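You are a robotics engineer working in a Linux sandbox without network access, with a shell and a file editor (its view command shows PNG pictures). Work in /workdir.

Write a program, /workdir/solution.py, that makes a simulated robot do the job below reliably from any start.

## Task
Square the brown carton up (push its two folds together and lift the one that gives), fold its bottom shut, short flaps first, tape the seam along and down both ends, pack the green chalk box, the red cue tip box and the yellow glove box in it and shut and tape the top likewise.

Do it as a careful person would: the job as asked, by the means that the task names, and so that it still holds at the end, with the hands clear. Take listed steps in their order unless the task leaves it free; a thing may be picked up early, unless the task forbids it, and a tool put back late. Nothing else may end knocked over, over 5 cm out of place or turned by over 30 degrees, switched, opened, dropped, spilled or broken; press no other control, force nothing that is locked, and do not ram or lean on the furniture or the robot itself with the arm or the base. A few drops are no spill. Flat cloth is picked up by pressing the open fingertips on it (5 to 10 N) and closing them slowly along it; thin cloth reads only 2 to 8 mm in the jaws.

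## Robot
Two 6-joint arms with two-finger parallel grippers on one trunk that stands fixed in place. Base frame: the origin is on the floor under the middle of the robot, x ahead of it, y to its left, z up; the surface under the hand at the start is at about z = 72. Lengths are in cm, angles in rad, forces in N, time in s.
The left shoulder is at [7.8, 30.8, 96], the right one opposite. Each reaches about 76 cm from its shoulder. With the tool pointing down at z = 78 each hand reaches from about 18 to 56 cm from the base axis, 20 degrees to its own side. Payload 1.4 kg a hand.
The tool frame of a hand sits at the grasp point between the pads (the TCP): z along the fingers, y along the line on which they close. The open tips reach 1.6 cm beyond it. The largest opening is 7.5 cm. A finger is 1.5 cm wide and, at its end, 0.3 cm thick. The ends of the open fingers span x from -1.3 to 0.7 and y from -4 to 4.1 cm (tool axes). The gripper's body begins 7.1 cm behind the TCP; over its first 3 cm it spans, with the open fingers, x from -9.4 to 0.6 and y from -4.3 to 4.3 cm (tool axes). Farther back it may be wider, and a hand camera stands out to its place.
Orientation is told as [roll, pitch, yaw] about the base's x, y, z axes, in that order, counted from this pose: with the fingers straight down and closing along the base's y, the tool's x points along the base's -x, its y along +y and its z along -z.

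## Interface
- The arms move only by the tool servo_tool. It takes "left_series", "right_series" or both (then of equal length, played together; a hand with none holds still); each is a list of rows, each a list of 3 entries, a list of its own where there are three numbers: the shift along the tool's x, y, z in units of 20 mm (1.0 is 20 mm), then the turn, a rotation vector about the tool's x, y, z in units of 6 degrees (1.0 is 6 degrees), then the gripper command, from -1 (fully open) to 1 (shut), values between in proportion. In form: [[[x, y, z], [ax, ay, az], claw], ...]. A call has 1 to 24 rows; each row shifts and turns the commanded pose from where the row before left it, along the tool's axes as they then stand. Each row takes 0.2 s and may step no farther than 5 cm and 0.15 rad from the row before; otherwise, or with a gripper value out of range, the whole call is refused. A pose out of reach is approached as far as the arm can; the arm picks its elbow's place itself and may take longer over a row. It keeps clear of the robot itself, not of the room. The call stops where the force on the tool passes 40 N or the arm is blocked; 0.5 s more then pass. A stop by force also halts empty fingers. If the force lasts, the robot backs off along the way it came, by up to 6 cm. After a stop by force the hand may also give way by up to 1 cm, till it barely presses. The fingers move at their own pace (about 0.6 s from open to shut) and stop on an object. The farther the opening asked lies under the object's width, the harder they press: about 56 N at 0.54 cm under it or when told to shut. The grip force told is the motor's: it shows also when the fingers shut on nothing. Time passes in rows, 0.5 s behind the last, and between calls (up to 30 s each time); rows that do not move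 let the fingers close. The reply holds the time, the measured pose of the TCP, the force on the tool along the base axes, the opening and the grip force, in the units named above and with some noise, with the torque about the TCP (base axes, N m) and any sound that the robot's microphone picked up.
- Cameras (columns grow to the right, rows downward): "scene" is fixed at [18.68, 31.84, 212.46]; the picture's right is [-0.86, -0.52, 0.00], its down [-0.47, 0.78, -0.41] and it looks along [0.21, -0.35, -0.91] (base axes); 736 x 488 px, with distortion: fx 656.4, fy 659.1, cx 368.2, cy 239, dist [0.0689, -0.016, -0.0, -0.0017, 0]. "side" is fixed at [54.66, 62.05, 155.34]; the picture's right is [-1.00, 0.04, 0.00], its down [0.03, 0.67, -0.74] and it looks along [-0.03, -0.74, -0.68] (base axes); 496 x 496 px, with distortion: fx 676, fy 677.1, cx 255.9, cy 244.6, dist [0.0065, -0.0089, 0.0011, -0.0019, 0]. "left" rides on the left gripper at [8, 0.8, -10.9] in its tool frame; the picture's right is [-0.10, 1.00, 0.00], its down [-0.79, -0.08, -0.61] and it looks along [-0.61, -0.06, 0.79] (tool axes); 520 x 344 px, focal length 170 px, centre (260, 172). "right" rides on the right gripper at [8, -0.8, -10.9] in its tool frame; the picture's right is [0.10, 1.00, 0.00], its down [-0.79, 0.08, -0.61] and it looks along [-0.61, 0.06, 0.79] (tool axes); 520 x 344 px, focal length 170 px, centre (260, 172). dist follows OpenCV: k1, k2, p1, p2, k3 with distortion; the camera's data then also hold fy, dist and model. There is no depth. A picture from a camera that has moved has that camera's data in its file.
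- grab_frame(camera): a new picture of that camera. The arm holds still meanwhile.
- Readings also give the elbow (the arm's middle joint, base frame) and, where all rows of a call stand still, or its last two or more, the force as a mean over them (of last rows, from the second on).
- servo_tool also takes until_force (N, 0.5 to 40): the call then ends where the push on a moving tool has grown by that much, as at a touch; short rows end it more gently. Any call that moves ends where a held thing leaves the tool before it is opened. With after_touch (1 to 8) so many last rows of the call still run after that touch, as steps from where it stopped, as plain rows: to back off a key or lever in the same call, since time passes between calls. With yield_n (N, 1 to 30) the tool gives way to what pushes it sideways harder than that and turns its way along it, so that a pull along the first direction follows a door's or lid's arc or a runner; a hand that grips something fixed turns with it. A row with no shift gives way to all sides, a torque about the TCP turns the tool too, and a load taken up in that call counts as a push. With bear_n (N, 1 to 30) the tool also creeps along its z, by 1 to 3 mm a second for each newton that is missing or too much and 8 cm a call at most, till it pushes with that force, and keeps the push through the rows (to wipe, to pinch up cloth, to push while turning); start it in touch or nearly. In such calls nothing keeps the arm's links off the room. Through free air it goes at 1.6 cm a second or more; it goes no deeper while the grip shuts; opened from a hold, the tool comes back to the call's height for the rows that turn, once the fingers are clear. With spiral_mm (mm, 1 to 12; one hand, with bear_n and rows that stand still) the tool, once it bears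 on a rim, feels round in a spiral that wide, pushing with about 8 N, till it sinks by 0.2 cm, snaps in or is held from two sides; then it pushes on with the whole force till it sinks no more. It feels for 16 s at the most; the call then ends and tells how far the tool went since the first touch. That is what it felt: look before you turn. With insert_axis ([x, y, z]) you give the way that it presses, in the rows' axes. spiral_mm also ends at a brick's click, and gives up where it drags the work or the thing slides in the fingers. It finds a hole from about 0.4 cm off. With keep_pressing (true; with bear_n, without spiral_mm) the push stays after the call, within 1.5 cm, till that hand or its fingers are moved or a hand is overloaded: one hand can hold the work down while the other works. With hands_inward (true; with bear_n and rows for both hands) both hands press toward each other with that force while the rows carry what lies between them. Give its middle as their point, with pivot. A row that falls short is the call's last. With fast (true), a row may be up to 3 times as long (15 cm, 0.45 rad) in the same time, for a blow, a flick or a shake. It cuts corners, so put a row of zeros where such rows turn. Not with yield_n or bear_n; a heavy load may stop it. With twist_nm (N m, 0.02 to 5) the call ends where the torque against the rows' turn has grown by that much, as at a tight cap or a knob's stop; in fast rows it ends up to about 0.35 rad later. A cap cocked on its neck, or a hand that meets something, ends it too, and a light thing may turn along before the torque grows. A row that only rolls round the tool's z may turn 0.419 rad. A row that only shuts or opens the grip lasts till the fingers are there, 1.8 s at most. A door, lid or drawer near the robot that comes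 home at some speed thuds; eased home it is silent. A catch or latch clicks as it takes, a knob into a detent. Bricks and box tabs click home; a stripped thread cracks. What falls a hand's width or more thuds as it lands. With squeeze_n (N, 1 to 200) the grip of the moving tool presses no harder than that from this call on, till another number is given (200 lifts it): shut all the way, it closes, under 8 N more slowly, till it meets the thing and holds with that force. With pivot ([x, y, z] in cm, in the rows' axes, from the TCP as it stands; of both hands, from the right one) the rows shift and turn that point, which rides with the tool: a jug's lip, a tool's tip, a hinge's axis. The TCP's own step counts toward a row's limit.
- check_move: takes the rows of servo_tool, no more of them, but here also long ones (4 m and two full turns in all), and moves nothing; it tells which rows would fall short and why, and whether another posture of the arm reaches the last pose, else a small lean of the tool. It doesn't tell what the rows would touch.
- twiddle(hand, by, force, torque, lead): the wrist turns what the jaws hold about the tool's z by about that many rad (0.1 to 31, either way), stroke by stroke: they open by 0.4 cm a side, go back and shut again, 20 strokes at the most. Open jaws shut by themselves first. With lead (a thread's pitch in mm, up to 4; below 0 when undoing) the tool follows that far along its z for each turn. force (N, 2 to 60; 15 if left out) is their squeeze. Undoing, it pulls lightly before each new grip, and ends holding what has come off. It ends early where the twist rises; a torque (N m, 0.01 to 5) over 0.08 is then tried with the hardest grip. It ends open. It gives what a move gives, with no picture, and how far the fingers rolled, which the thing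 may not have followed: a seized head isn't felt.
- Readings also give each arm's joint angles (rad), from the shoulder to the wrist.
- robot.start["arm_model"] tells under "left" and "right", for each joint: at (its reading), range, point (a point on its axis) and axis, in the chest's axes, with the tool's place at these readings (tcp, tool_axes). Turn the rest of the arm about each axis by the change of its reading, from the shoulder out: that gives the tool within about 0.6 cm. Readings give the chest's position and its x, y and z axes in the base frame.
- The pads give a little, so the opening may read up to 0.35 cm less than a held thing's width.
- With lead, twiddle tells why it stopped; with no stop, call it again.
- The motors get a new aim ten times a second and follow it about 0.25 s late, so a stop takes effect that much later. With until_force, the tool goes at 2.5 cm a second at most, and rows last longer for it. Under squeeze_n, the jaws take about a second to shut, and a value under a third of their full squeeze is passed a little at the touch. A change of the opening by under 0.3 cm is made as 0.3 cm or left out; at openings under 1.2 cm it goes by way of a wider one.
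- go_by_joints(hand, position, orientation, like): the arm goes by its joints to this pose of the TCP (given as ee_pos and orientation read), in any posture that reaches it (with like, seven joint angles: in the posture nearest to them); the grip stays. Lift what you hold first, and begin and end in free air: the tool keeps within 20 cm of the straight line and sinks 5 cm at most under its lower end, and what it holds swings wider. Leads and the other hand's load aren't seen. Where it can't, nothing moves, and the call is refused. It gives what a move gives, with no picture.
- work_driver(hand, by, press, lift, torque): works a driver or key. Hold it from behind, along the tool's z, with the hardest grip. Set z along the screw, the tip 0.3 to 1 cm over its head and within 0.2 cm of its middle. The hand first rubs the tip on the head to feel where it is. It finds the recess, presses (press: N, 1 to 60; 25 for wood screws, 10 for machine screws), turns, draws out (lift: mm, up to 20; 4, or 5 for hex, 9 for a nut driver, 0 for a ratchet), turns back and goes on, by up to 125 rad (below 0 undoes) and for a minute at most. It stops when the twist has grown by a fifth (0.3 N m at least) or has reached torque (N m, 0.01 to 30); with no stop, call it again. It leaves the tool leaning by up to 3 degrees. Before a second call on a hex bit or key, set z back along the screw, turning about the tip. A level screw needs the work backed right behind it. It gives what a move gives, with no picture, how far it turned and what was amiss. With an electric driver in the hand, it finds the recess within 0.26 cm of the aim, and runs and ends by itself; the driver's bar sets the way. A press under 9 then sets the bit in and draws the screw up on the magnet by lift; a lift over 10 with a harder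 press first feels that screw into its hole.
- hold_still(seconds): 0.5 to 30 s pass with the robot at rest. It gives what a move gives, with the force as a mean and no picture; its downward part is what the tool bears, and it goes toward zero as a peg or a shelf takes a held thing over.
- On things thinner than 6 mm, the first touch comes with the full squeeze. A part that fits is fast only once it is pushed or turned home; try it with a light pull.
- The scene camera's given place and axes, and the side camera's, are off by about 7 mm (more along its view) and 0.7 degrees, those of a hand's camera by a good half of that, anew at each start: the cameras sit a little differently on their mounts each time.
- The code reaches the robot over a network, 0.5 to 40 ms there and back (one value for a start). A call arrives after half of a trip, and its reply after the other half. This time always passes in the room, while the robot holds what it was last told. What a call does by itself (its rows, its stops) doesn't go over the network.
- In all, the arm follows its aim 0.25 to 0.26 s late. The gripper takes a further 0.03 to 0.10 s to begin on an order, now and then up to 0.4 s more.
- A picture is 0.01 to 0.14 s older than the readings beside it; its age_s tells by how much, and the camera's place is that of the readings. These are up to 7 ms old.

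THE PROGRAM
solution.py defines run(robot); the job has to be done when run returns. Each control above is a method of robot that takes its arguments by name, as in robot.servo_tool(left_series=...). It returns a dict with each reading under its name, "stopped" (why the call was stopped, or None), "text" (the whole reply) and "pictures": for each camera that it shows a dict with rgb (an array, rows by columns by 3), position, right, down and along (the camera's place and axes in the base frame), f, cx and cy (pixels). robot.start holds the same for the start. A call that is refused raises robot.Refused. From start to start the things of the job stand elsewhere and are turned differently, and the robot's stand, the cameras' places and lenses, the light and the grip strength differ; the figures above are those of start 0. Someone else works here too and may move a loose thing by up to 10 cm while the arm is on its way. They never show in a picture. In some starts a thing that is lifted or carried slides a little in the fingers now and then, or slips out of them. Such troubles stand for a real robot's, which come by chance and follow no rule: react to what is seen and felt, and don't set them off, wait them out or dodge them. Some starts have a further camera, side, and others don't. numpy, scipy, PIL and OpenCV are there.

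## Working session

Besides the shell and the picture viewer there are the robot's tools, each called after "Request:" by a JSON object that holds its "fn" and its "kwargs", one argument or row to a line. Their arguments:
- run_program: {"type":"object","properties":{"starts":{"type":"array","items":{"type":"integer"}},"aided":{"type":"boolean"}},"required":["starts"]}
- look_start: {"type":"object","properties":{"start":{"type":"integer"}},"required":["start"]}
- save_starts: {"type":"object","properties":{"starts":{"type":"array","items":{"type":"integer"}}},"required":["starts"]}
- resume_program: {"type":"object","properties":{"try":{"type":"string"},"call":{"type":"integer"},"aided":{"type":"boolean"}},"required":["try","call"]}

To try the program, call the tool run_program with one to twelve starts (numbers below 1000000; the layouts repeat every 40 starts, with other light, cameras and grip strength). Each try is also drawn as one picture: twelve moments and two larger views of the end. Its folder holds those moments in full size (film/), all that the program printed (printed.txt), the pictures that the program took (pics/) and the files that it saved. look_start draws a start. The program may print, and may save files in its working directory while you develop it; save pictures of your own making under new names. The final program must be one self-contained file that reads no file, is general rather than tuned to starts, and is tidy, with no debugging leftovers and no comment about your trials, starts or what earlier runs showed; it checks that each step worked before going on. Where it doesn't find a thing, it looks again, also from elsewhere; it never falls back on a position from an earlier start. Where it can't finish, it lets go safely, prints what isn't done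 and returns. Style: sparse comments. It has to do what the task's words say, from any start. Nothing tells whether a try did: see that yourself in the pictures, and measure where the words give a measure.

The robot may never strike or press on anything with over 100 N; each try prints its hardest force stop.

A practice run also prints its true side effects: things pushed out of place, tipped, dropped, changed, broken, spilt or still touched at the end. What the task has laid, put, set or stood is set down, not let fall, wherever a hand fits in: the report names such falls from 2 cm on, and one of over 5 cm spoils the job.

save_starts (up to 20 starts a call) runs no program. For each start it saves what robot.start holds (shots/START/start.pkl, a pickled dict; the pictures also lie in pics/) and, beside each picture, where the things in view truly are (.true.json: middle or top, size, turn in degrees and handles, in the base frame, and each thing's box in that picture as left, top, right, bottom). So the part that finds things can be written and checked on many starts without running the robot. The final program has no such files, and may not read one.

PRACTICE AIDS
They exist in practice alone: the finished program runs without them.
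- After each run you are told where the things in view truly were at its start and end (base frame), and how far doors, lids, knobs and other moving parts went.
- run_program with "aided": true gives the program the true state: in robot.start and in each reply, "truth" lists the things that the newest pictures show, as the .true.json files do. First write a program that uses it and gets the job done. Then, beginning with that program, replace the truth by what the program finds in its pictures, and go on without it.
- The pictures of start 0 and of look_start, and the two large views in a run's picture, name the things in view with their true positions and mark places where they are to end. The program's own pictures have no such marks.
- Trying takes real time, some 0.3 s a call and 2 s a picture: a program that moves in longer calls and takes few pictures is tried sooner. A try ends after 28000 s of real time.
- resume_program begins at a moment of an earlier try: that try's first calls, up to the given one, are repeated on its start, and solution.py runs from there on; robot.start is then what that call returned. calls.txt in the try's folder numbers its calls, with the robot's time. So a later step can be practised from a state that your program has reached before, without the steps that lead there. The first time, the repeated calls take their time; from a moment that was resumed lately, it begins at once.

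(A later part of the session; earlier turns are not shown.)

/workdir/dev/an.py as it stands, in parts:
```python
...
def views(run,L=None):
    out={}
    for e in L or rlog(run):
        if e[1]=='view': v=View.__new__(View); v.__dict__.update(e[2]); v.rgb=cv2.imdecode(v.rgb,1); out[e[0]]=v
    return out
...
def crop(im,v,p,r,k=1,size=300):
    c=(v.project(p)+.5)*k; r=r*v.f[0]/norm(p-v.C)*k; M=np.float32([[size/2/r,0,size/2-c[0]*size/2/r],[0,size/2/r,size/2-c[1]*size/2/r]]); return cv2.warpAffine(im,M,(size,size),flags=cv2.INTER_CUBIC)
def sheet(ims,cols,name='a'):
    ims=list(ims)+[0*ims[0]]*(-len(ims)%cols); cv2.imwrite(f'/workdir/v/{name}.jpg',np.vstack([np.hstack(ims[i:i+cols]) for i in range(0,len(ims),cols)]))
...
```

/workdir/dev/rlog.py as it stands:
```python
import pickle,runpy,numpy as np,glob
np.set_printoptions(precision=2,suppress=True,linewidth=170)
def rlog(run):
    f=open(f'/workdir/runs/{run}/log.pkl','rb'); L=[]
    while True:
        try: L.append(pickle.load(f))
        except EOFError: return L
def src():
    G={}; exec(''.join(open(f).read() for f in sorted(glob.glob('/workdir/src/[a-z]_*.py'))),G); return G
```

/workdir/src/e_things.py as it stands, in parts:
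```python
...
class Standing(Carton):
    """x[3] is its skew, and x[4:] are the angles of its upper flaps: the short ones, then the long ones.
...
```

```bash
cd /workdir; cat src/e_things.py; cat dev/tail.py; cat dev/tp.py; cat dev/mk.sh; cat dev/all.sh
```

```text
# ---------------------------------------------------------------- the things on the table

class Thing:
    """Something whose numbers x begin with its place and turn on the table."""
    turns, ahead, floor = (0, -22, 22), 0, 0

    def __init__(self, x):
        self.x = vec(*x)

    @property
    def at(self):
        return vec(self.x[0], self.x[1], TABLE)

    @property
    def axes(self):
        return spin(2, self.x[2] * DEG)

    def but(self, values, first=0):
        """A copy with some of the numbers changed."""
        other = copy.copy(self)
        other.x = np.r_[self.x[:first], values, self.x[first + np.size(values):]]
        return other

    def blocks(self):
        return [b @ self.axes.T + [self.at, 0 * Z, 0 * Z, 0 * Z] for b in self.parts()]

    def outline(self, x=None):
        """Points that cover its foot, for any number of poses."""
        x = self.x if x is None else x
        return place(x[..., :1] * X + x[..., 1:2] * Y + (TABLE + 1) * Z, spin(2, x[..., 2] * DEG), self.rim())

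    def rim(self):
        corners = np.vstack([SIGNS @ b for b in self.parts()])
        low, high = corners.min(0), corners.max(0)
        xs, ys = (np.linspace(a, b, int((b - a) / 2.5) + 2) for a, b in zip(low[:2], high[:2]))
        return np.vstack([np.transpose(combinations(*grid, [0])) for grid in (
            (xs, ys[[0, -1]]), (xs[[0, -1]], ys[1:-1]), (xs[2:-1:2], ys[2:-1:2]))])

    def meeting(self, poses, blocks, margin=1):
        """How much more than now its foot reaches into the blocks, at the worst pose of each way."""
        worst = np.max([intrusion(self.outline(x), blocks, margin) for x in poses], 0)
        return np.maximum(worst - intrusion(self.outline(), blocks, margin), 0)

    def toward(self, goals, count):
        return [self.x[:3] + u * (goals[..., :3] - self.x[:3]) for u in np.arange(1, count + 1) / count]

    def carried(self, start, p, R):
        """Its pose on the table under a hand that took it at the start."""
        Q = R @ start.R.T
        return vec(*(p + Q @ (self.at - start.p))[:2], bearing(Q @ self.axes[:, 0]))

    def gap(self, x):
        """How far (cm) its ends lie from where they would be at x."""
        return norm(self.outline() - self.outline(x), axis=-1).max(-1)


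class Box(Thing):
    spread, turns, across, least, pressure = (1, 1, 12), (0, 45, 90, 135), 5, .25, 7

    def __init__(self, paint):
        super().__init__([0, 0, 0])
        self.name, self.paint, self.size = paint + ' box', paint, BOXES[paint]
        self.height = self.size[2]

    def parts(self):
        return [block((self.floor + self.height / 2) * Z, *np.diag(self.size / 2))]

    def shape(self, x):
        return {self.paint: posed(x, faces((self.floor + self.height / 2) * Z, self.size))}


def drum(middle, radius, height):
    """The top and the side of an upright cylinder as four-cornered pieces."""
    rim = middle + radius * heading(np.arange(0, 361, 40))
    return np.concatenate([disc(middle, radius), np.stack([rim[:-1], rim[1:], rim[1:] - height * Z, rim[:-1] - height * Z], 1)])


ROLLER = vec(10.4, -5.9, 3)
STRIP = vec([[4.1, 3.5, .6], [4.1, 3.5, 5.3], [11.3, -5.1, 5.3], [11.3, -5.1, .6]])
GUN_PAINTS = {'roll': np.concatenate([drum(5.4 * Z, 5.45, 4.9), STRIP]), 'dark': drum(ROLLER + 2.6 * Z, 1.3, 5.2),
              'red': np.concatenate([disc(5.45 * Z, 3.75), faces(vec(-13, -2.6, 2.9), vec(12, 1.9, 2.8))])}


class Gun(Thing):
    """It lies on its side; its axes start under the roll's middle, with x toward the nose."""
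    name, paint, spread, height, across, least = 'tape gun', 'roll', (1, 1, 5), 4, 10, .25
    turns = 0, -12, 12, -24, 24

    @staticmethod
    def middle(x):
        return x[..., :2] + (spin(2, x[..., 2] * DEG) @ vec(-3.7, -.9, 0))[..., :2]

    def near(self, x, far, turned):
        return norm(self.middle(self.x) - self.middle(x)) < far and abs(self.x[2] - x[2]) < turned

    def parts(self):
        return [block(2.8 * Z, 5.4 * heading(a), 3.1 * heading(a + 90), 2.8 * Z) for a in (0, 60, 120)] + [
            block(vec(7.4, -4.9, 2.9), 4.2 * X, 2.2 * Y, 2.9 * Z),
            block(vec(7, -1.4, 2.9), 5.6 * heading(-50), heading(40), 2.9 * Z), block(vec(-12.2, -2.6, 2.2), 6.9 * X, Y, 2.2 * Z)]

    def rim(self):
        return np.vstack([5.4 * heading(np.arange(0, 360, 30)), np.linspace([-6, -2.6, 0], [-19.1, -2.6, 0], 5),
                          vec([0, 0, 0], [4.3, -6.5, 0], [7.8, -7, 0], [11.6, -7, 0], [11.6, -4.5, 0], [8.9, -2.3, 0], [6.5, .6, 0])])

    def shape(self, x):
        return {paint: posed(x, pieces) for paint, pieces in GUN_PAINTS.items()}


class Carton(Thing):
    """Made of sheets, each given by its middle and two half edges."""
    name, paint, least, upright, taped = 'carton', 'brown', .55, False, False

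    def parts(self):
        return [block(m, a, b, .2 * unit(np.cross(a, b))) for m, a, b in zip(*(s[0] for s in self.sheets(self.x[None])))]

    def shape(self, x):
        m, a, b = self.sheets(x)
        return {'brown': posed(x, np.stack([m - a - b, m + a - b, m + a + b, m - a + b], -2))}


class Lying(Carton):
    """On its front wall, whose middle is its place; x[3] is how far its end walls have risen."""
    spread, height, across, ahead = (1, 1, 3, 2), .8, 22, 7.5

    def tipped(self):
        return Standing([*self.x[:3], 0, 0, 0, 0, 0])

    def sheets(self, x):
        rise = tilted(X, Z, x[:, 3])
        end = (11 + .3 * rise[:, 2:]) * X
        ring = np.stack([.8 * Z - end, -end, end, end + 15 * rise + .8 * Z, 15 * rise + .8 * Z - end, .8 * Z - end], 1)
        return (ring[:, 1:] + ring[:, :-1]) / 2, np.diff(ring, axis=1) / 2, np.broadcast_to(12.55 * Y, (len(x), 5, 3))


class Standing(Carton):
    """x[3] is its skew, and x[4:] are the angles of its upper flaps: the short ones, then the long ones.

    Only a long flap that is half shut shows well in its outline; the others are known from what the hands have done."""
    height, across = 8, 16

    @property
    def spread(self):
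        return np.r_[1, 1, 4, 3, .01, .01, np.where((self.x[6:] > 8) & (self.x[6:] < 89), 10, .01)]

    @property
    def taped(self):
        return self.x[6:].min() > 89

    def __init__(self, x, upright=False):
        super().__init__(x)
        self.upright, self.top = upright, 10.7 if upright else 18.1

    def sheets(self, x):
        long, short = np.broadcast_to(11.3 * X, (len(x), 3)), 7.7 * heading(x[:, 3] - 90)
        out, along = np.stack([long, -long, short, -short], 1), np.stack([short, -short, -long, long], 1)
        flap, wall = 3.75 * tilted(Z, unit(np.cross(along, Z)), x[:, 4:]), 0 * out + self.top / 2 * Z
        hinge = out * [.98, .97, 1] + (self.top - vec(.7, .7, .3, .3))[:, None] * Z
        found = [(out + wall, along, wall), (hinge + flap, .96 * along, flap)]
        if self.upright:
            found.append((0 * out[:, :1] + .6 * Z, long[:, None], short[:, None]))
        return [np.concatenate(column, 1) for column in zip(*found)]

    def rim(self):
        return Thing.rim(self.but([0, 90, 90, 90, 90], 3))

    def tipped(self):
        return Toppled([*(self.at + 8.7 * self.axes[:, 0])[:2], self.x[2]])

    def side(self, k):
        """The outward direction of wall k, and the middle of its flap's crease."""
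        d = heading(self.x[2] + (0, 180, -90, 90)[k])
        return d, self.at + (11.1 * d + (self.top - .8) * Z if k < 2 else 7.4 * d + (self.top - .4) * Z)

    def on_flap(self, k, angle, radius, gap):
        """A point over the outer face of flap k, and that face's direction."""
        d, crease = self.side(k)
        face = tilted(d, Z, angle)
        return crease + radius * tilted(Z, -d, angle) + gap * face, face


class Toppled(Carton):
    """On an end wall, open toward its x."""
    spread, height, across = (1, 1, 4), 11, 16

    def tipped(self):
        return Standing([*(self.at - 8.4 * self.axes[:, 0])[:2], self.x[2], 0, 0, 0, 0, 0], True)

    def sheets(self, x):
        m, a, b = (s[..., ::-1] for s in self.tipped().sheets(np.zeros((len(x), 8))))
        return m + [-9.1, 0, 11.4], a, b


# ================================================================ dev tail: trace, truth comparison, checkpoints
import pickle,time,os,glob,traceback
np.set_printoptions(precision=1,suppress=True,linewidth=200)
GL=globals()
def fm(x): return '['+' '.join('%.1f'%v for v in np.ravel(x))+']'
class Logged:
    def __init__(s,r):
        s.r=r; s.start=r.start; s.Refused=r.Refused; s.n=0; s.t=r.start.get('t',0); s.f=open('log.pkl','wb'); s.tr=open('trace.txt','w'); s.T={}; s.see(r.start); s.shots=[]
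    def say(s,*a): print('%4d %5.0f'%(s.n,s.t),*a,file=s.tr,flush=True)
    def see(s,r):
        t=r.get('truth') or []
        for o in (t['things'] if isinstance(t,dict) else t): s.T[o['name']]=dict(o,call=s.n)
    def dump(s,*a): pickle.dump(a,s.f); s.f.flush()
    def __getattr__(s,name):
        def call(**k):
            r=getattr(s.r,name)(**k); s.n+=1; s.see(r); s.t=r.get('t',s.t)
            s.dump(s.n,name,k,{a:b for a,b in r.items() if a not in('pictures','truth','text')})
            odd=[(key,v) for key,v in r.items() if 'out of reach' in key or key in('stopped','heard') and v]
            if odd: s.say('     !',str(odd)[:260])
            return r
        return call
def true_x(thing,T):
    if isinstance(thing,Box):
        o=[v for k,v in T.items() if k.startswith(thing.paint) and k.endswith('box') and k.split()[1] in('chalk','cue','glove')][0]
        return vec(*o['centre'][:2],thing.x[2]+wrap(o['yaw']-thing.x[2],180)),'z%.1f tilt%d'%(o['centre'][2]-72,o['tilt']),o['call']
    if isinstance(thing,Gun):
        g=T['red tape gun']; return vec(*(vec(*g['centre'])+spin(2,g['yaw']*DEG)@[3.75,.85,0])[:2],g['yaw']),'z%.1f tilt%d'%(g['centre'][2]-72,g['tilt']),g['call']
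    f,b=T['brown carton'],T['brown carton back wall']; now=180-b['now']
    if isinstance(thing,Lying): return vec(*f['centre'][:2],f['yaw'],now),'tilt%d'%f['tilt'],min(f['call'],b['call'])
    if isinstance(thing,Toppled):
        m=(vec(*f['centre'])+b['centre'])/2; w=vec(*f['centre'])-b['centre']; yaw=thing.x[2]+wrap(bearing(w)+90-thing.x[2],180)
        return vec(*m[:2],yaw),'z%.1f tilt%d'%(m[2]-72,f['tilt']),min(f['call'],b['call'])
    m=(vec(*f['centre'])+b['centre'])/2; phi=thing.x[2]+wrap(f['yaw']-thing.x[2],180); w=vec(*f['centre'])-b['centre']; w*=np.sign(w@heading(phi-90)); a=[np.nan]*4
    for k,o in T.items():
        if k.endswith(('top' if thing.upright else 'bottom')+' flap'):
            d=vec(*o['pivot'])-m
            a[(0 if d@heading(phi)>0 else 1) if k.split()[2] in('left','right') else (2 if d@heading(phi-90)>0 else 3)]=o['now']
    return vec(*m[:2],phi,wrap(bearing(w)-phi+90),*a),'z%.1f tilt%d'%(m[2]-72,f['tilt']),min(f['call'],b['call'])
def versus(L,thing):
    try: x,more,call=true_x(thing,L.T); return 'err %s %s%s'%(fm(thing.x-x),more,' (old %d)'%call if call<L.n-3 else '')
    except Exception as e: return ''
class Saver(pickle.Pickler):
    def persistent_id(s,o):
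        if isinstance(o,type) and GL.get(o.__name__) is o and o.__module__==Job.__module__: return o.__name__
        if isinstance(o,Logged): return 'robot'
class Loader(pickle.Unpickler):
    def persistent_load(s,k): return s.robot if k=='robot' else GL[k]
def instrument(L,job):
    def wrapm(cls,name,f): old=getattr(cls,name); setattr(cls,name,lambda *a,**k:f(old,*a,**k))
    def shoot(old,e,cam):
        v=old(e,cam); v.n=L.n; L.dump(L.n,'view',dict(v.__dict__,rgb=cv2.imencode('.png',v.rgb)[1]),None); return v
    wrapm(Eyes,'shoot',shoot)
    def play(old,a,*x,**k):
        try: return old(a,*x,**k)
        finally: L.dump(L.n,'state',{h:(a.aim[h],a.sent[h],a.drag[h],a.wrench[h],a.angles(h),a.load[h].weight) for h in x[0]},None)
    wrapm(Arms,'play',play)
    fits=[]; oldfit=GL['fit']
    def newfit(*a,**k): r=oldfit(*a,**k); fits.append(r); return r
    GL['fit']=newfit
    def glance(old,b,thing,*a,**k):
        fits.clear(); before=thing.x.copy(); t=time.process_time(); r=old(b,thing,*a,**k)
        L.say('  see',thing.name,'None' if r is None else 'off%.1f'%r,fm(thing.x),versus(L,thing),*('f%.2f/%.1f'%(f.fill,f.seen) for f in (fits if len(fits)<3 else [fits[0],fits[-1]])),'cpu%.1f'%(time.process_time()-t))
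        L.dump(L.n,'glance',dict(cls=type(thing).__name__,d=dict(thing.__dict__),before=before,args=a,blocks=b.blocks(thing),white=b.white,T=L.T,OFFSET=dict(OFFSET),SHIFT=dict(SHIFT)),r); return r
    wrapm(Bench,'glance',glance)
    def find(old,b,thing,*a):
        fits.clear(); r=old(b,thing,*a); L.say('  find',thing.name,fm(thing.x),versus(L,thing),'f%.2f/%.1f'%fits[-1][1:3] if fits else ''); return r
    wrapm(Bench,'find',find)
    def identify(old,b,*s):
        of=GL['fit']; seen=[]
        def f2(si,shape,x,sp,*a,**k):
            r=of(si,shape,x,sp,*a,**k)
            if sp[0]==3: L.say('  hyp',type(shape.__self__).__name__,fm(r.x),'f%.2f/%.1f s%.0f'%r[1:])
            return r
        GL['fit']=f2
        try: return old(b,*s)
        finally: GL['fit']=of
    wrapm(Bench,'identify',identify)
    def perform(old,j,thing,planner):
        def p():
            t=time.process_time(); plan=planner(); name=plan.act.__qualname__.split('.')[0]; L.say(' plan',name,*plan.ready,'room%.1f cpu%.1f'%(plan.room,time.process_time()-t))
            def act(arms): L.say(' ACT',name); r=plan.act(arms); L.say(' done',name); return r
            act.__qualname__=name; return plan._replace(act=act)
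        return old(j,thing,p)
    wrapm(Job,'perform',perform)
    def until(old,j,done,act,*a,**k):
        def act2():
            L.mark()
            try: return act()
            except Trouble as e: L.say(' TROUBLE',e,'@',' < '.join('%s:%d'%(f.name,f.lineno) for f in traceback.extract_tb(e.__traceback__)[::-1] if f.name not in('<lambda>','act2'))[:150]); raise
        return old(j,done,act2,*a,**k)
    wrapm(Job,'until',until)
    def mark():
        with open('ck%04d.pkl'%L.n,'wb') as f: Saver(f).dump(dict(job=job,step=L.step,n=L.n,t=L.t,T=L.T,OFFSET=dict(OFFSET),SHIFT=dict(SHIFT)))
    L.mark=mark
def run(robot):
    L=Logged(robot); L.step=0
    if robot.start.get('t',0)>1:
        def same(f):
            u=Loader(open(f,'rb')); u.robot=L; d=u.load(); return d if abs(d['t']-robot.start['t'])<.3 else None
        d=next(filter(None,map(same,sorted(glob.glob('/workdir/runs/%s_start%s/ck*.pkl'%(RESUME,os.getcwd().split('start')[-1]))))))
        job=d['job']; L.step=d['step']; L.n=d['n']; L.T={**d['T'],**L.T}; OFFSET.update(d['OFFSET']); SHIFT.update(d['SHIFT'])
    else: job=Job(L)
    instrument(L,job); steps=job.steps(); GL['L']=L
    for i,(name,step) in list(enumerate(steps))[L.step:UPTO]:
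        L.step=i; L.say('STEP',i,name); L.mark()
        try: step()
        except Trouble as e:
            L.say('STOPPED',e); print('STOPPED',name,':',str(e)[:150],'t%.0f'%L.t); job.arms.let_go(); return
        except Exception:
            L.say('CRASH',traceback.format_exc()); print('CRASH',name,traceback.format_exc()[-300:]); return
        if i==0: L.say('  corner',fm(job.bench.corner),fm([bearing(job.bench.inward[0])]),'offsets',*(fm(OFFSET[h]/DEG) for h in HANDS),'fixed',len(job.bench.fixed))
    L.step+=1; L.mark(); L.say('END'); print('END t%.0f'%L.t)
"""tp.py RUN...: roller path in each taping, call by call"""
from an import *
for run in sys.argv[1:]:
  L=rlog(run); G_=glances(run)
  for a,b,how in acts(run,'taping'):
    g=G_[max(n for n in G_ if n<=a)]; OFFSET.update(g['OFFSET']); SHIFT.update(g['SHIFT']); c=Standing(g['d']['x'],g['d'].get('upright',False)); u,v=c.side(0)[0],c.side(2)[0]; top=c.at+c.top*Z; s=''
    for e in L:
        if e[1]=='servo_tool' and a<e[0]<=b and 'right_series' in e[2]:
            ch=chain('right',q(e[3],'right')+OFFSET['right']); r=ch.P+ch.R@((ROLLER-HOLD[0])@HOLD[1])-top; G0=ch.R@HOLD[1].T; h=e[3].get('heard') or ''
            s+=' %.1f,%.1f,%.1f/%d F%d,%d%s|'%(r@u,r@v,r[2],np.arctan2(-G0[2,0],-G0[:,0]@u)/DEG,e[3]['right_force']@u,e[3]['right_force'][2],h.replace('rip','r').replace(', ','').replace('snap','SNAP'))
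    print(run[9:],a,s[:int(os.environ.get('W',999))])
#!/bin/bash
# mk.sh [UPTO] [RESUME run] : build solution.py with the dev tail
cd /workdir; echo -e "\nUPTO=${1:-99}; RESUME='${2:-}'" > /tmp/cfg.py; python3 dev/build.py dev/tail.py /tmp/cfg.py "${@:3}"; python3 -m py_compile solution.py
#!/bin/bash
# all.sh UPTO starts... : dry runs on both cpus
cd /workdir; export UPTO=$1; shift; printf '%s\n' "$@" | xargs -P2 -n1 dev/py dev/dry.py 2>&1 | sort -n
```

```bash
cd /workdir; ls runs | tail -32 | tr '\n' ' '; echo; for r in $(ls runs | grep '^103_'); do W=520 dev/py dev/tp.py $r; done 2>&1 | head -8
```

```text
094_start68 095_start46 096_start46 097_start46 098_start46 099_start45 100_start46 101_start47 102_start47 103_start80 103_start81 103_start82 103_start83 103_start89 103_start90 103_start91 103_start92 104_start89 105_start100 105_start101 105_start84 105_start88 105_start93 105_start94 105_start95 105_start96 105_start98 105_start99 106_start99 107_start99 108_start99 109_start99 
81 240  -12.2,0.3,-0.8/84 F-4,-8r| -11.6,0.3,0.6/85 F-3,-7r| -7.3,0.2,1.1/91 F1,-5| -5.6,-0.1,0.9/84 F-4,3r| -4.5,0.0,1.0/78 F-3,5r| 3.7,0.5,1.0/61 F-2,5rrr| 13.3,-0.7,-0.7/47 F-5,-6rrr| 12.5,-0.3,-3.7/45 F5,0r| 12.9,-0.2,-3.1/64 F6,-8SNAP| 15.4,-0.6,-3.4/63 F-3,-8| 16.7,-0.2,7.3/64 F-3,-9|
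81 550  -12.0,0.4,-0.5/84 F-4,-6r| -7.0,0.5,0.9/92 F-1,-5r| -5.4,0.1,0.8/84 F-5,3r| -3.8,-0.1,0.7/79 F-4,3| 4.0,0.6,0.8/61 F-3,3rrrr| 13.6,-0.6,-1.0/48 F-3,-7rr| 12.6,-0.6,-4.0/45 F6,0r| 12.9,-0.2,-3.7/63 F7,-8rSNAP| 15.6,-0.3,-3.9/63 F-3,-5| 16.8,0.7,7.8/64 F-1,-8|
82 486  -12.2,-0.2,-1.1/84 F-5,-9r| -12.2,-0.3,-0.5/84 F-4,-9| -12.0,-0.0,0.2/85 F-3,-7| -9.3,0.2,1.2/88 F0,-5r| -7.3,-0.2,1.1/84 F-2,4r| -4.7,-0.3,1.0/78 F-4,4r| 3.5,0.1,0.9/60 F-1,6rrr| 13.5,-0.8,-0.8/48 F-5,-6rr| 12.3,-0.4,-3.6/45 F5,0r| 12.8,-0.4,-3.4/63 F7,-2SNAP| 15.6,-0.3,-3.2/64 F-4,-6| 15.8,-0.3,-3.1/64 F-3,-7|
83 261  -12.5,0.3,-0.7/84 F-5,-10r| -12.0,0.7,0.5/84 F-3,-6r| -11.7,0.7,0.8/85 F-2,-5| -7.6,0.2,1.2/91 F0,-5r| -6.2,-0.3,1.1/83 F-3,6r| -4.3,-0.1,1.1/79 F-2,6r| 5.0,1.2,1.2/63 F-3,0rrrr| 13.0,0.1,-0.4/48 F-6,-7rr| 12.2,-0.1,-3.7/45 F4,0r| 12.8,0.0,-3.3/64 F9,-1rSNAP| 15.2,-0.3,-3.6/63 F-6,-6| 16.6,-0.1,5.4/64 F-5,-8|
83 518  -12.4,0.5,-0.2/83 F-5,-7r| -9.9,0.6,1.2/87 F-1,-5r| -7.8,-0.5,1.0/84 F-2,3r| -4.1,-0.5,1.1/79 F-2,5r| 5.1,0.9,1.2/63 F-4,2rrr| 14.4,-0.2,-0.4/49 F-7,-5rr| 12.0,-0.5,-3.2/44 F5,-1r| 12.7,-0.1,-3.0/63 F9,-3SNAP| 15.4,-0.4,-3.4/63 F-6,-4| 17.4,0.4,7.4/65 F0,-7|
89 373  -12.2,0.0,-1.0/84 F-4,-9r| -11.7,0.1,0.3/85 F-3,-6| -7.0,0.1,1.2/91 F1,-6r| -5.7,-0.2,1.0/83 F-2,4r| -4.5,-0.3,1.0/78 F-3,4r| 4.1,0.6,1.0/61 F-2,5rrr| 13.8,-0.5,-0.6/47 F-6,-7rr| 12.4,-0.5,-3.6/45 F4,0| 12.9,-0.1,-3.2/64 F9,0rSNAP| 15.3,-0.4,-3.5/63 F-6,-7| 17.1,0.3,7.5/64 F-4,-9|
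89 743  -12.2,0.1,-0.8/84 F-5,-8r| -11.7,0.4,0.6/85 F-3,-7| -10.2,0.4,1.2/87 F-1,-6r| -7.6,-0.7,1.0/85 F-3,3r| -4.4,-0.1,1.1/79 F-3,3r| 3.9,0.7,1.1/61 F-3,1rrrr| 13.5,-0.5,-0.5/48 F-6,-4rr| 12.5,-0.4,-3.7/45 F6,0r| 12.9,-0.4,-3.3/63 F9,-2rSNAP| 15.3,-0.5,-3.7/63 F-4,-4| 16.8,0.2,7.4/64 F0,-8|
90 317  -12.3,0.2,-0.9/84 F-4,-8r| -12.2,0.1,-0.1/84 F-4,-8| -9.9,0.6,1.1/87 F-1,-5r| -8.0,-0.1,0.9/84 F-4,4r| -4.0,0.3,1.0/79 F-4,6r| 3.9,0.8,1.0/60 F-1,5rrr| 13.5,-0.6,-1.3/48 F-5,-7rrr| 12.7,-0.1,-3.7/45 F5,0r| 13.0,0.3,-3.5/64 F6,-6SNAP| 15.6,-0.2,-3.9/63 F-3,-8| 17.1,0.8,7.5/64 F-4,-9|
```

```bash
cd /workdir; for r in $(ls runs | grep '^105_'); do W=620 dev/py dev/tp.py $r; done 2>&1 | cut -c1-640
```

```text
100 310  -11.9,0.2,-0.9/84 F-6,-9r| -11.9,0.1,-0.1/84 F-5,-10| -11.8,0.1,0.2/84 F-4,-8| -11.2,0.5,1.6/85 F-3,-5r| -6.3,0.4,1.9/92 F0,-6| -5.0,0.0,1.7/83 F-4,5SNAPr| -4.2,-0.0,1.6/78 F-3,5| 4.2,0.6,1.5/61 F-1,4rrr| 13.8,-0.2,-0.3/48 F-4,-7rrr| 13.0,0.5,-2.9/46 F5,0r| 13.3,0.6,-2.4/64 F5,-7SNAP| 16.0,0.3,-3.0/64 F-2,-7| 17.2,1.0,7.5/65 F-4,-9|
100 358  -12.1,0.3,-0.8/83 F-5,-9r| -12.1,0.2,0.0/83 F-5,-9| -12.1,0.2,0.3/83 F-5,-8| -10.1,0.6,1.7/86 F-1,-5r| -7.6,-0.1,1.6/85 F-4,4r| -3.7,0.1,1.6/79 F-3,4r| 4.2,0.7,1.4/61 F-2,5rrrr| 14.0,-0.2,-0.5/48 F-5,-8rrr| 12.6,0.0,-2.9/45 F4,0r| 12.9,0.4,-2.4/63 F6,-7SNAP| 16.1,0.1,-3.0/63 F-1,-7| 17.5,1.3,7.9/65 F-3,-7|
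100 653  -11.8,0.4,-0.7/84 F-5,-8r| -11.8,0.4,0.4/83 F-4,-7| -11.1,0.7,1.4/84 F-4,-6| -7.7,0.7,1.8/89 F0,-4r| -5.7,0.2,1.7/83 F-3,2r| -4.2,0.1,1.7/78 F-4,3r| 4.2,0.6,1.4/60 F-1,6rrr| 13.9,-0.3,-0.2/48 F-4,-4rr| 13.1,0.2,-3.1/46 F4,0r| 13.4,0.2,-2.8/63 F7,-3rSNAP| 16.4,0.4,-2.7/64 F-2,-4| 17.6,1.2,7.7/64 F-1,-8|
101 239  -12.0,0.1,-0.8/84 F-4,-10r| -12.0,0.0,-0.1/84 F-2,-7| -11.1,0.4,1.1/85 F-1,-5r| -7.3,0.3,1.3/91 F3,-6| -5.5,0.1,1.3/84 F-3,5r| -4.1,-0.1,1.2/78 F-4,5| 4.5,0.8,1.1/61 F-2,5rrr| 13.8,-0.3,-0.8/48 F-3,-8SNAP| 12.4,-0.1,-3.4/45 F6,0r| 12.8,0.0,-3.1/63 F6,-7SNAP| 15.7,0.0,-3.2/63 F-3,-7| 16.9,1.0,7.7/64 F-3,-9|
101 286  -12.1,0.3,-0.7/84 F-3,-10r| -11.9,0.3,0.5/84 F-2,-6r| -11.2,0.5,1.2/85 F-1,-6| -6.3,0.5,1.4/92 F2,-6r| -4.8,-0.0,1.3/84 F-5,4r| -4.3,-0.0,1.3/78 F-5,6| 4.3,0.6,1.2/61 F-2,5rrrrr| 13.7,-0.4,-0.8/48 F-4,-7rr| 12.3,-0.0,-3.0/45 F3,1r| 12.6,0.1,-3.0/63 F6,-8SNAP| 16.0,0.3,-3.2/64 F-2,-7| 17.1,1.1,7.6/64 F-3,-9|
101 658  -12.0,0.3,-0.7/84 F-6,-9| -11.9,0.2,0.3/84 F-4,-7| -8.5,0.6,1.4/89 F0,-4| -6.2,0.0,1.3/85 F-3,2r| -3.8,-0.1,1.2/79 F-4,3r| 4.0,0.8,1.1/60 F-1,5r| 13.6,-0.5,-0.5/47 F-5,-5SNAP| 12.5,-0.2,-3.5/45 F6,0r| 13.0,0.1,-3.1/63 F9,-3SNAP| 15.5,-0.3,-3.3/63 F-4,-5| 17.1,1.1,7.5/64 F0,-9|
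101 705  -12.1,0.4,-0.6/84 F-5,-10r| -11.7,0.4,0.5/85 F-2,-6| -11.1,0.6,1.1/85 F-3,-7r| -6.6,0.1,1.3/92 F1,-6r| -5.4,0.0,1.2/83 F-4,3| -4.6,-0.1,1.1/78 F-4,3r| 4.0,0.6,1.0/61 F0,6rrr| 13.5,-0.8,-0.8/47 F-4,-5rr| 12.3,-0.3,-3.8/45 F6,0r| 12.9,-0.0,-3.1/63 F8,-3SNAP| 15.7,-0.1,-3.5/63 F-4,-5| 16.9,0.8,7.6/64 F-1,-7|
84 338  -12.2,0.0,-0.7/84 F-4,-8rr| -11.7,0.0,0.5/85 F-3,-7r| -11.4,-0.0,0.8/85 F-2,-5| -5.8,-0.1,1.2/94 F2,-6r| -4.6,-0.2,1.0/83 F-5,4r| -4.2,-0.3,1.0/78 F-5,5| 3.9,0.3,1.0/60 F-2,5rrrr| 13.7,-0.7,-0.9/48 F-3,-7rr| 12.3,-0.3,-3.0/45 F4,0r| 12.8,-0.1,-3.0/64 F6,-7SNAP| 16.0,-0.7,-3.8/64 F-4,-7| 17.1,0.3,7.5/64 F-3,-9|
88 334  -12.4,0.1,-0.7/84 F-3,-9r| -12.0,0.1,0.3/85 F-3,-5r| -11.7,0.1,0.7/85 F-1,-6| -10.2,0.4,1.2/88 F0,-4| -8.1,-0.2,1.1/85 F-4,4r| -4.8,-0.2,1.1/78 F-6,5r| 3.2,0.5,1.3/60 F-3,6rrr| 13.0,-0.2,-0.1/47 F-2,-7rrr| 12.5,0.1,-3.4/46 F5,0r| 12.8,0.5,-3.0/64 F7,-6SNAP| 15.3,-0.1,-3.3/63 F-2,-8| 16.4,0.7,7.7/64 F-2,-9|
88 667  -12.4,0.3,-0.6/84 F-6,-9r| -11.7,0.7,0.8/84 F-3,-6| -7.3,0.5,1.3/90 F0,-5r| -6.1,0.0,1.3/83 F-4,2r| -4.8,-0.0,1.3/78 F-3,3r| 3.5,0.6,1.3/60 F-1,6rr| 13.3,-0.5,-0.7/47 F-5,-5rrr| 12.4,-0.0,-3.4/45 F5,0r| 12.8,-0.0,-3.3/63 F8,-2rSNAP| 15.5,0.1,-3.4/64 F-3,-4| 16.9,1.0,7.6/64 F-1,-7|
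93 416  -12.4,0.2,-1.1/84 F-5,-9r| -12.4,0.1,-0.4/84 F-5,-9| -12.1,0.1,0.6/84 F-4,-6| -7.9,0.5,1.5/90 F0,-6| -6.2,0.2,1.3/84 F-3,4SNAPr| -4.8,0.2,1.4/78 F-5,5| 4.0,0.7,1.5/61 F0,5rrrr| 13.3,-0.5,-0.7/47 F-5,-7rr| 12.4,0.1,-3.3/45 F5,0| 12.8,0.1,-3.0/64 F7,-6rSNAP| 15.5,-0.1,-3.1/64 F-4,-6| 16.8,0.8,7.6/65 F-3,-9|
93 464  -12.6,0.0,-1.1/84 F-6,-9r| -12.6,0.0,-0.1/83 F-6,-9| -12.5,0.2,0.6/84 F-3,-8| -7.0,0.3,1.5/91 F0,-6r| -5.6,0.0,1.4/83 F-3,5r| -4.3,-0.1,1.4/78 F-3,6r| 4.3,0.4,1.5/61 F-1,5rrr| 13.7,-0.5,-0.4/48 F-4,-7rr| 12.2,-0.3,-3.0/45 F3,0| 12.4,-0.1,-2.9/63 F6,-5rSNAP| 15.6,-0.3,-3.1/64 F-3,-8| 17.0,0.7,7.7/65 F-4,-9|
93 795  -12.5,0.3,-0.7/84 F-5,-9r| -12.3,0.3,0.3/84 F-3,-7| -11.6,0.6,1.2/85 F-2,-5r| -7.2,0.2,1.4/91 F0,-5| -6.0,-0.1,1.2/83 F-4,3r| -4.7,0.1,1.2/78 F-4,3r| 3.5,0.9,1.3/60 F-1,6rrr| 13.2,-0.6,-0.6/47 F-6,-4rrr| 12.3,-0.0,-3.5/45 F5,0r| 12.7,0.0,-3.0/63 F8,-3SNAP| 15.4,-0.1,-3.3/63 F-4,-4| 16.8,0.8,7.8/64 F-1,-8|
95 402  -12.2,0.1,-0.8/84 F-5,-8r| -12.2,0.1,-0.1/84 F-4,-8| -11.7,0.1,0.9/85 F-3,-6r| -11.5,0.1,1.0/85 F-2,-7| -7.0,0.2,1.6/92 F1,-5| -5.1,-0.2,1.5/84 F-3,5SNAPr| -3.9,-0.0,1.4/79 F-5,5| 4.2,0.5,1.4/61 F-2,5rrrr| 13.8,-0.1,-0.1/48 F-5,-8rrr| 12.7,-0.0,-2.9/46 F5,0r| 12.9,0.5,-2.4/64 F7,-6SNAP| 15.8,-0.2,-3.2/64 F-3,-8| 17.0,0.7,7.5/65 F-3,-9|
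95 456  -12.3,0.3,-0.9/84 F-5,-8r| -12.3,0.2,0.0/84 F-4,-8| -11.9,0.3,0.7/84 F-3,-5r| -11.4,0.3,1.2/85 F-2,-5| -5.9,0.3,1.4/94 F0,-5r| -4.6,0.2,1.3/83 F-4,3r| -4.3,0.1,1.2/78 F-3,4| 3.9,0.6,1.3/60 F-2,5rrrr| 13.9,-0.1,-0.3/48 F-5,-7rr| 12.5,-0.2,-3.2/45 F4,0r| 12.7,0.1,-2.9/63 F7,-7SNAP| 15.9,-0.4,-3.5/64 F-3,-8| 17.0,0.7,7.4/65 F-3,-9|
95 726  -12.2,0.4,-0.5/84 F-5,-9r| -11.6,0.6,0.7/84 F-3,-6r| -7.8,0.6,1.3/90 F0,-4| -6.2,0.1,1.1/84 F-3,3r| -4.5,0.1,1.2/78 F-3,4r| 4.1,0.9,1.1/61 F-2,5rrrr| 13.8,-0.3,-0.6/48 F-6,-3rr| 12.4,-0.2,-3.4/45 F5,0r| 13.0,-0.1,-3.2/63 F8,-3SNAP| 15.8,0.1,-3.5/64 F-4,-4| 17.1,0.7,7.4/64 F0,-8|
98 286  -12.2,0.1,-1.0/84 F-5,-9r| -12.2,0.0,-0.3/84 F-3,-8| -11.9,0.2,0.5/85 F-3,-6| -11.7,0.3,0.9/85 F-2,-6r| -10.2,0.5,1.7/87 F-1,-4| -7.9,0.0,1.6/85 F-5,5rr| -4.0,0.0,1.5/79 F-5,5rr| 4.2,0.9,1.6/61 F-2,5rrr| 13.7,-0.6,-0.6/48 F-4,-7SNAP| 12.7,0.2,-2.9/46 F5,1r| 13.1,0.6,-2.5/64 F6,-7SNAP| 15.8,0.0,-2.9/64 F-3,-6| 16.8,0.8,7.6/64 F-3,-8|
98 336  -12.4,-0.5,-1.4/84 F-3,-9| -12.0,-0.2,-0.2/85 F-3,-6| -6.2,-0.1,0.6/92 F2,-7| -5.0,-0.1,0.4/83 F-4,3| -4.2,-0.2,0.5/79 F-4,4| 0.8,-1.5,0.6/57 F-4,4| 13.6,-0.7,-1.7/48 F-3,-7| 11.6,-0.7,-3.9/44 F4,0| 12.0,-0.2,-3.9/62 F5,-8| 15.6,-0.3,-4.1/63 F-2,-7| 16.6,0.4,7.0/64 F-3,-9|
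99 262  -12.1,0.0,-0.6/84 F-4,-8r| -12.0,-0.0,0.1/84 F-4,-8| -11.6,0.2,1.0/85 F-3,-5| -5.9,-0.1,1.2/93 F2,-6r| -4.9,-0.0,1.1/82 F-4,5r| -4.5,-0.0,1.1/78 F-4,4| 3.7,0.9,1.3/60 F-2,6rrr| 13.9,0.2,-0.4/48 F-4,-7rr| 12.2,0.2,-3.2/45 F4,0r| 12.6,0.4,-3.0/63 F7,-8SNAP| 15.8,0.0,-3.6/64 F-2,-8| 17.2,1.1,7.6/64 F-3,-8|
99 801  -12.2,-0.2,-1.2/84 F-5,-8| -11.6,-0.0,0.2/85 F-2,-6| -6.7,0.1,0.9/91 F0,-6| -5.4,-0.2,0.7/83 F-3,2| -4.4,-0.1,0.7/78 F-3,2| 2.1,0.0,0.7/59 F-3,6| 12.9,-1.3,-1.3/47 F-5,-4| 12.1,-0.3,-4.0/45 F4,0| 12.7,-0.3,-3.7/63 F7,-3| 15.7,-0.2,-3.6/63 F-3,-5| 17.0,0.5,7.5/64 F-1,-7|
99 851  -12.3,-0.1,-0.8/84 F-4,-8r| -12.0,0.1,0.4/84 F-3,-6| -7.1,0.5,1.3/90 F0,-5r| -5.8,0.0,1.2/83 F-2,3r| -4.6,-0.1,1.2/78 F-3,2r| 3.6,0.8,1.2/60 F-1,4rrrr| 13.7,-0.2,-0.5/48 F-4,-4rr| 12.3,0.1,-3.5/45 F4,0| 12.8,0.2,-3.2/64 F8,-4rSNAP| 15.7,0.2,-3.1/64 F-3,-4| 17.1,1.1,7.8/65 F0,-6|
```

```bash
cd /workdir; cat dev/an.py | cut -c1-260; cat dev/spy.py | cut -c1-260; ls runs/105_start93 | grep -v '^ck' ; ls runs/105_start93/film
```

```text
import sys,os,pickle,glob,re; sys.path.insert(0,'/workdir/dev')
os.environ['OMP_NUM_THREADS']=os.environ['OPENBLAS_NUM_THREADS']='1'
from rlog import src,rlog
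import numpy as np
GG=src(); globals().update(GG)
np.set_printoptions(precision=2,suppress=True,linewidth=190)
class Loader(pickle.Unpickler):
    def persistent_load(s,k): return None if k=='robot' else GG[k]
def ck(run,n):
    f=[f for f in sorted(glob.glob(f'/workdir/runs/{run}/ck*.pkl')) if int(f[-8:-4])<=n][-1]
    d=Loader(open(f,'rb')).load(); OFFSET.update(d['OFFSET']); SHIFT.update(d['SHIFT']); return d
def calls(run): return {e[0]:e for e in rlog(run) if e[1] not in('view','glance','state')}
def q(r,h): return np.delete(r[h+'_joint angles'],2)
def views(run,L=None):
    out={}
    for e in L or rlog(run):
        if e[1]=='view': v=View.__new__(View); v.__dict__.update(e[2]); v.rgb=cv2.imdecode(v.rgb,1); out[e[0]]=v
    return out
def moves(run,a,b,hands=HANDS,frame_=None):
    """tip positions after calls a..b in a frame (origin, axes)"""
    ck(run,a); C=calls(run); o,A=frame_ or (0*Z,np.eye(3))
    for n in range(a,b+1):
        if n in C and 'left_joint angles' in C[n][3]:
            r=C[n][3]; s=''
            for h in hands: c=chain(h,q(r,h)+OFFSET[h]); s+=' %s tip%s F%s w%.1f'%(h[0],(c.P+c.R@TIP-o)@A,np.round(vec(*r[h+'_force'])@A),r[h+'_opening'])
            print(n,'%.0f'%r['t'],s)
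    for h in hands: print(h,'z',c.R[:,2]@A if h==hands[-1] else chain(h,q(r,h)+OFFSET[h]).R[:,2]@A,'x',chain(h,q(r,h)+OFFSET[h]).R[:,0]@A)
def glances(run): return {e[0]:e[2] for e in rlog(run) if e[1]=='glance'}
def flatframe(run,n):
    f=glances(run)[n]['T']['brown carton']; return vec(*f['centre'][:2],72),spin(2,f['yaw']*DEG)
def survey(run):
    """bench and sights of the tour"""
    d=ck(run,max(n for n in [int(f[-8:-4]) for f in glob.glob(f'/workdir/runs/{run}/ck*.pkl')] if n<60)); b=d['job'].bench; V=list(views(run).values())[:23]
    for v in V: v.C,v.A=v.told; OFFSET0={h:OFFSET[h].copy() for h in HANDS}
    S={h:SHIFT[h].copy() for h in HANDS}
    for v in V:
        if v.camera in HANDS:
            h=v.camera; at,axes=b.eyes.mount[h]; C,A=v.told; v.told=C,A
        v.C,v.A=b.eyes.locate(v,b.eyes.fix[v.camera])
    return d,b,[Sight(v,b.white[v.camera]) for v in V]
def draw(v,shape,x,col=(0,255,0),im=None,k=1):
    im=cv2.resize(v.rgb[...,::-1],None,fx=k,fy=k,interpolation=cv2.INTER_CUBIC) if im is None else im
    for paint,pol in shape(vec(*x)[None]).items(): cv2.polylines(im,np.int32((v.project(pol[0])+.5)*k*16-8),True,col,1,cv2.LINE_AA,4)
    return im
def crop(im,v,p,r,k=1,size=300):
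    c=(v.project(p)+.5)*k; r=r*v.f[0]/norm(p-v.C)*k; M=np.float32([[size/2/r,0,size/2-c[0]*size/2/r],[0,size/2/r,size/2-c[1]*size/2/r]]); return cv2.warpAffine(im,M,(size,size),flags=cv2.INTER_CUBIC)
def sheet(ims,cols,name='a'):
    ims=list(ims)+[0*ims[0]]*(-len(ims)%cols); cv2.imwrite(f'/workdir/v/{name}.jpg',np.vstack([np.hstack(ims[i:i+cols]) for i in range(0,len(ims),cols)]))
def gun_x(T): g=T['red tape gun']; return vec(*(vec(*g['centre'])+spin(2,g['yaw']*DEG)@[3.75,.85,0])[:2],g['yaw'])
def acts(run,name):
    out=[]
    for l in open(f'/workdir/runs/{run}/trace.txt'):
        if ' ACT '+name in l: out.append([int(l.split()[0])])
        elif out and len(out[-1])==1 and (' done ' in l or 'TROUBLE' in l): out[-1]+=[int(l.split()[0]),l.strip()[11:50]]
    return out
def why(h,stages,cost=0,top=1):
    """per-stage margins of the best candidate"""
    o=RATE(h,stages,cost,top); n=max(len(s.P) if s.P.ndim>1 else 1 for s in stages); i=o.index[0]; out=[]
    for s in stages:
        P,R=np.broadcast_to(s.P,(n,3))[i],np.broadcast_to(s.R,(n,3,3))[i]; Q,m=joints(h,P,R); c=chain(h,Q); L=Q+spring(h,c,s.force)
        r=dict(lim=10*m,guard=guard(h,Q,s.opening),link=room(links(c),s.blocks),skin=3*room(skin(c,s.opening,s.held),s.blocks),led=min(10*slack(h,L),guard(h,L,s.opening))+.5); k=min(r,key=r.get)
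        if k=='lim': k+=str(np.minimum(Q-OFFSET[h]-LOW,HIGH-Q+OFFSET[h]).argmin()+1 if slack(h,Q)<=m+1e-9 else 'R')
        if k in('skin','link'): k+='#%d'%np.argmin([room(skin(c,s.opening,s.held) if k=='skin' else links(c),[b]) for b in s.blocks])
        out.append('%s%.1f'%(k+':',min(r.values())))
    print('  ',h,'room%.1f cost%.1f'%(o.room[0],o.cost[0]),*out)
RATE=rate
def explain(f,G=None):
    G=G or GG; old=G['rate']
    def r(h,stages,cost=0,keep=60): why(h,stages,cost); return old(h,stages,cost,keep)
    G['rate']=r
    try: p=f(); print('  plan room %.1f'%p.room); return p
    finally: G['rate']=old
def showglance(run,n,r=20,size=330,true=True):
    ck(run,n); L=rlog(run); V=views(run,L); g=[e[2] for e in L if e[1]=='glance' and e[0]==n][-1]; th=GG[g['cls']].__new__(GG[g['cls']]); th.__dict__.update(g['d']); ims=[]; S=[]
    for k in sorted(k for k in V if k<=n)[-3:]:
        v=V[k]; s=Sight(v,g['white'][v.camera]); S.append(s); p=th.at+th.height*Z
        ims.append(crop(draw(v,th.shape,th.x,k=2),v,p,r,2,size)); m=s.map(th.paint,g['blocks'][1:],norm(p-v.C)); ims.append(crop(cv2.cvtColor(np.uint8(127+127*m),cv2.COLOR_GRAY2BGR),v,p,r,1,size))
    return th,g,S,ims

# dev: picture and truth after each way of a move inside the acts
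def spy_on(names,split=True,cams=('side',)):
    old=Arms.move; oldperf=Job.perform; state={'on':None}
    def perform(j,thing,planner):
        def p():
            plan=planner(); name=plan.act.__qualname__.split('.')[0]
            if name not in names: return plan
            def act(arms):
                state['on']=thing
                try: return plan.act(arms)
                finally: state['on']=None
            act.__qualname__=name
            return plan._replace(act=act)
        return oldperf(j,thing,p)
    Job.perform=perform
    def snap(a,hands):
        L=GL['L']; th=state['on']
        for cam in cams:
            r=L.grab_frame(camera=cam); cv2.imwrite('spy%04d_%s.jpg'%(L.n,cam),r['pictures'][cam]['rgb'][...,::-1])
        try: x,more,_=true_x(th,L.T)
        except Exception as e: x,more=th.x,'?'
        s=''
        for h in HANDS:
            p,R=a.pose(h); g,G=a.goal(h); s+=' %s%s lag%s F%s w%.1f'%(h[0],fm((p+R@TIP-th.at)@th.axes),fm((p-g)@th.axes),np.int32(np.round(vec(*a.read[h+'_force'])@th.axes)),a.width(h))
        L.say('  spy',fm(np.r_[(x[:2]-th.x[:2])@th.axes[:2,:2],x[2]-th.x[2]]),np.int32(np.nan_to_num(x[3:],nan=-99)),more,s)
    def move(a,step=2.5,swing=.09,rows=1,squeeze=None,**hands):
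        if state['on'] is None: return old(a,step,swing,rows,squeeze,**hands)
        hands={h:[w] if isinstance(w,Way) else w for h,w in hands.items()}; n=max(map(len,hands.values()))
        for i in range(0,n,split or n):
            try: old(a,step,swing,rows,squeeze,**{h:w[i:i+(split or n)] or [Way()] for h,w in hands.items()})
            finally: snap(a,hands)
    Arms.move=move
calls.txt
film
film.png
log.pkl
pics
printed.txt
solution.py
trace.txt
00_0s.png
01_469s.png
02_713s.png
03_1006s.png
04_1193s.png
05_1259s.png
06_1344s.png
07_1446s.png
08_1583s.png
09_1651s.png
10_1671s.png
11_1695s.png
```

```bash
cd /workdir; cat > dev/tpic.py <<'E'
"""tpic.py run:call ... : the pictures of the carton at the first glance after a call"""
from an import *
ims=[]
for arg in sys.argv[1:]:
    run,n=arg.split(':'); n=int(n); L=rlog(run); V=views(run,L)
    m,g=[(e[0],e[2]) for e in L if e[1]=='glance' and e[0]>n+8 and e[2]['cls']=='Standing'][0]
    c=Standing(g['d']['x'],g['d'].get('upright',False)); p=c.at+c.top*Z
    for k in sorted(k for k in V if k<=m)[-3:]:
        v=V[k]; im=crop(v.rgb[...,::-1],v,p,15,1,400); cv2.putText(im,arg[4:]+' '+v.camera,(4,14),0,.5,(0,255,0),1); ims.append(im)
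sheet(ims,3)
E
dev/py dev/tpic.py 105_start95:726 105_start101:239 105_start93:416 105_start101:658
```

```text
(no output)
```

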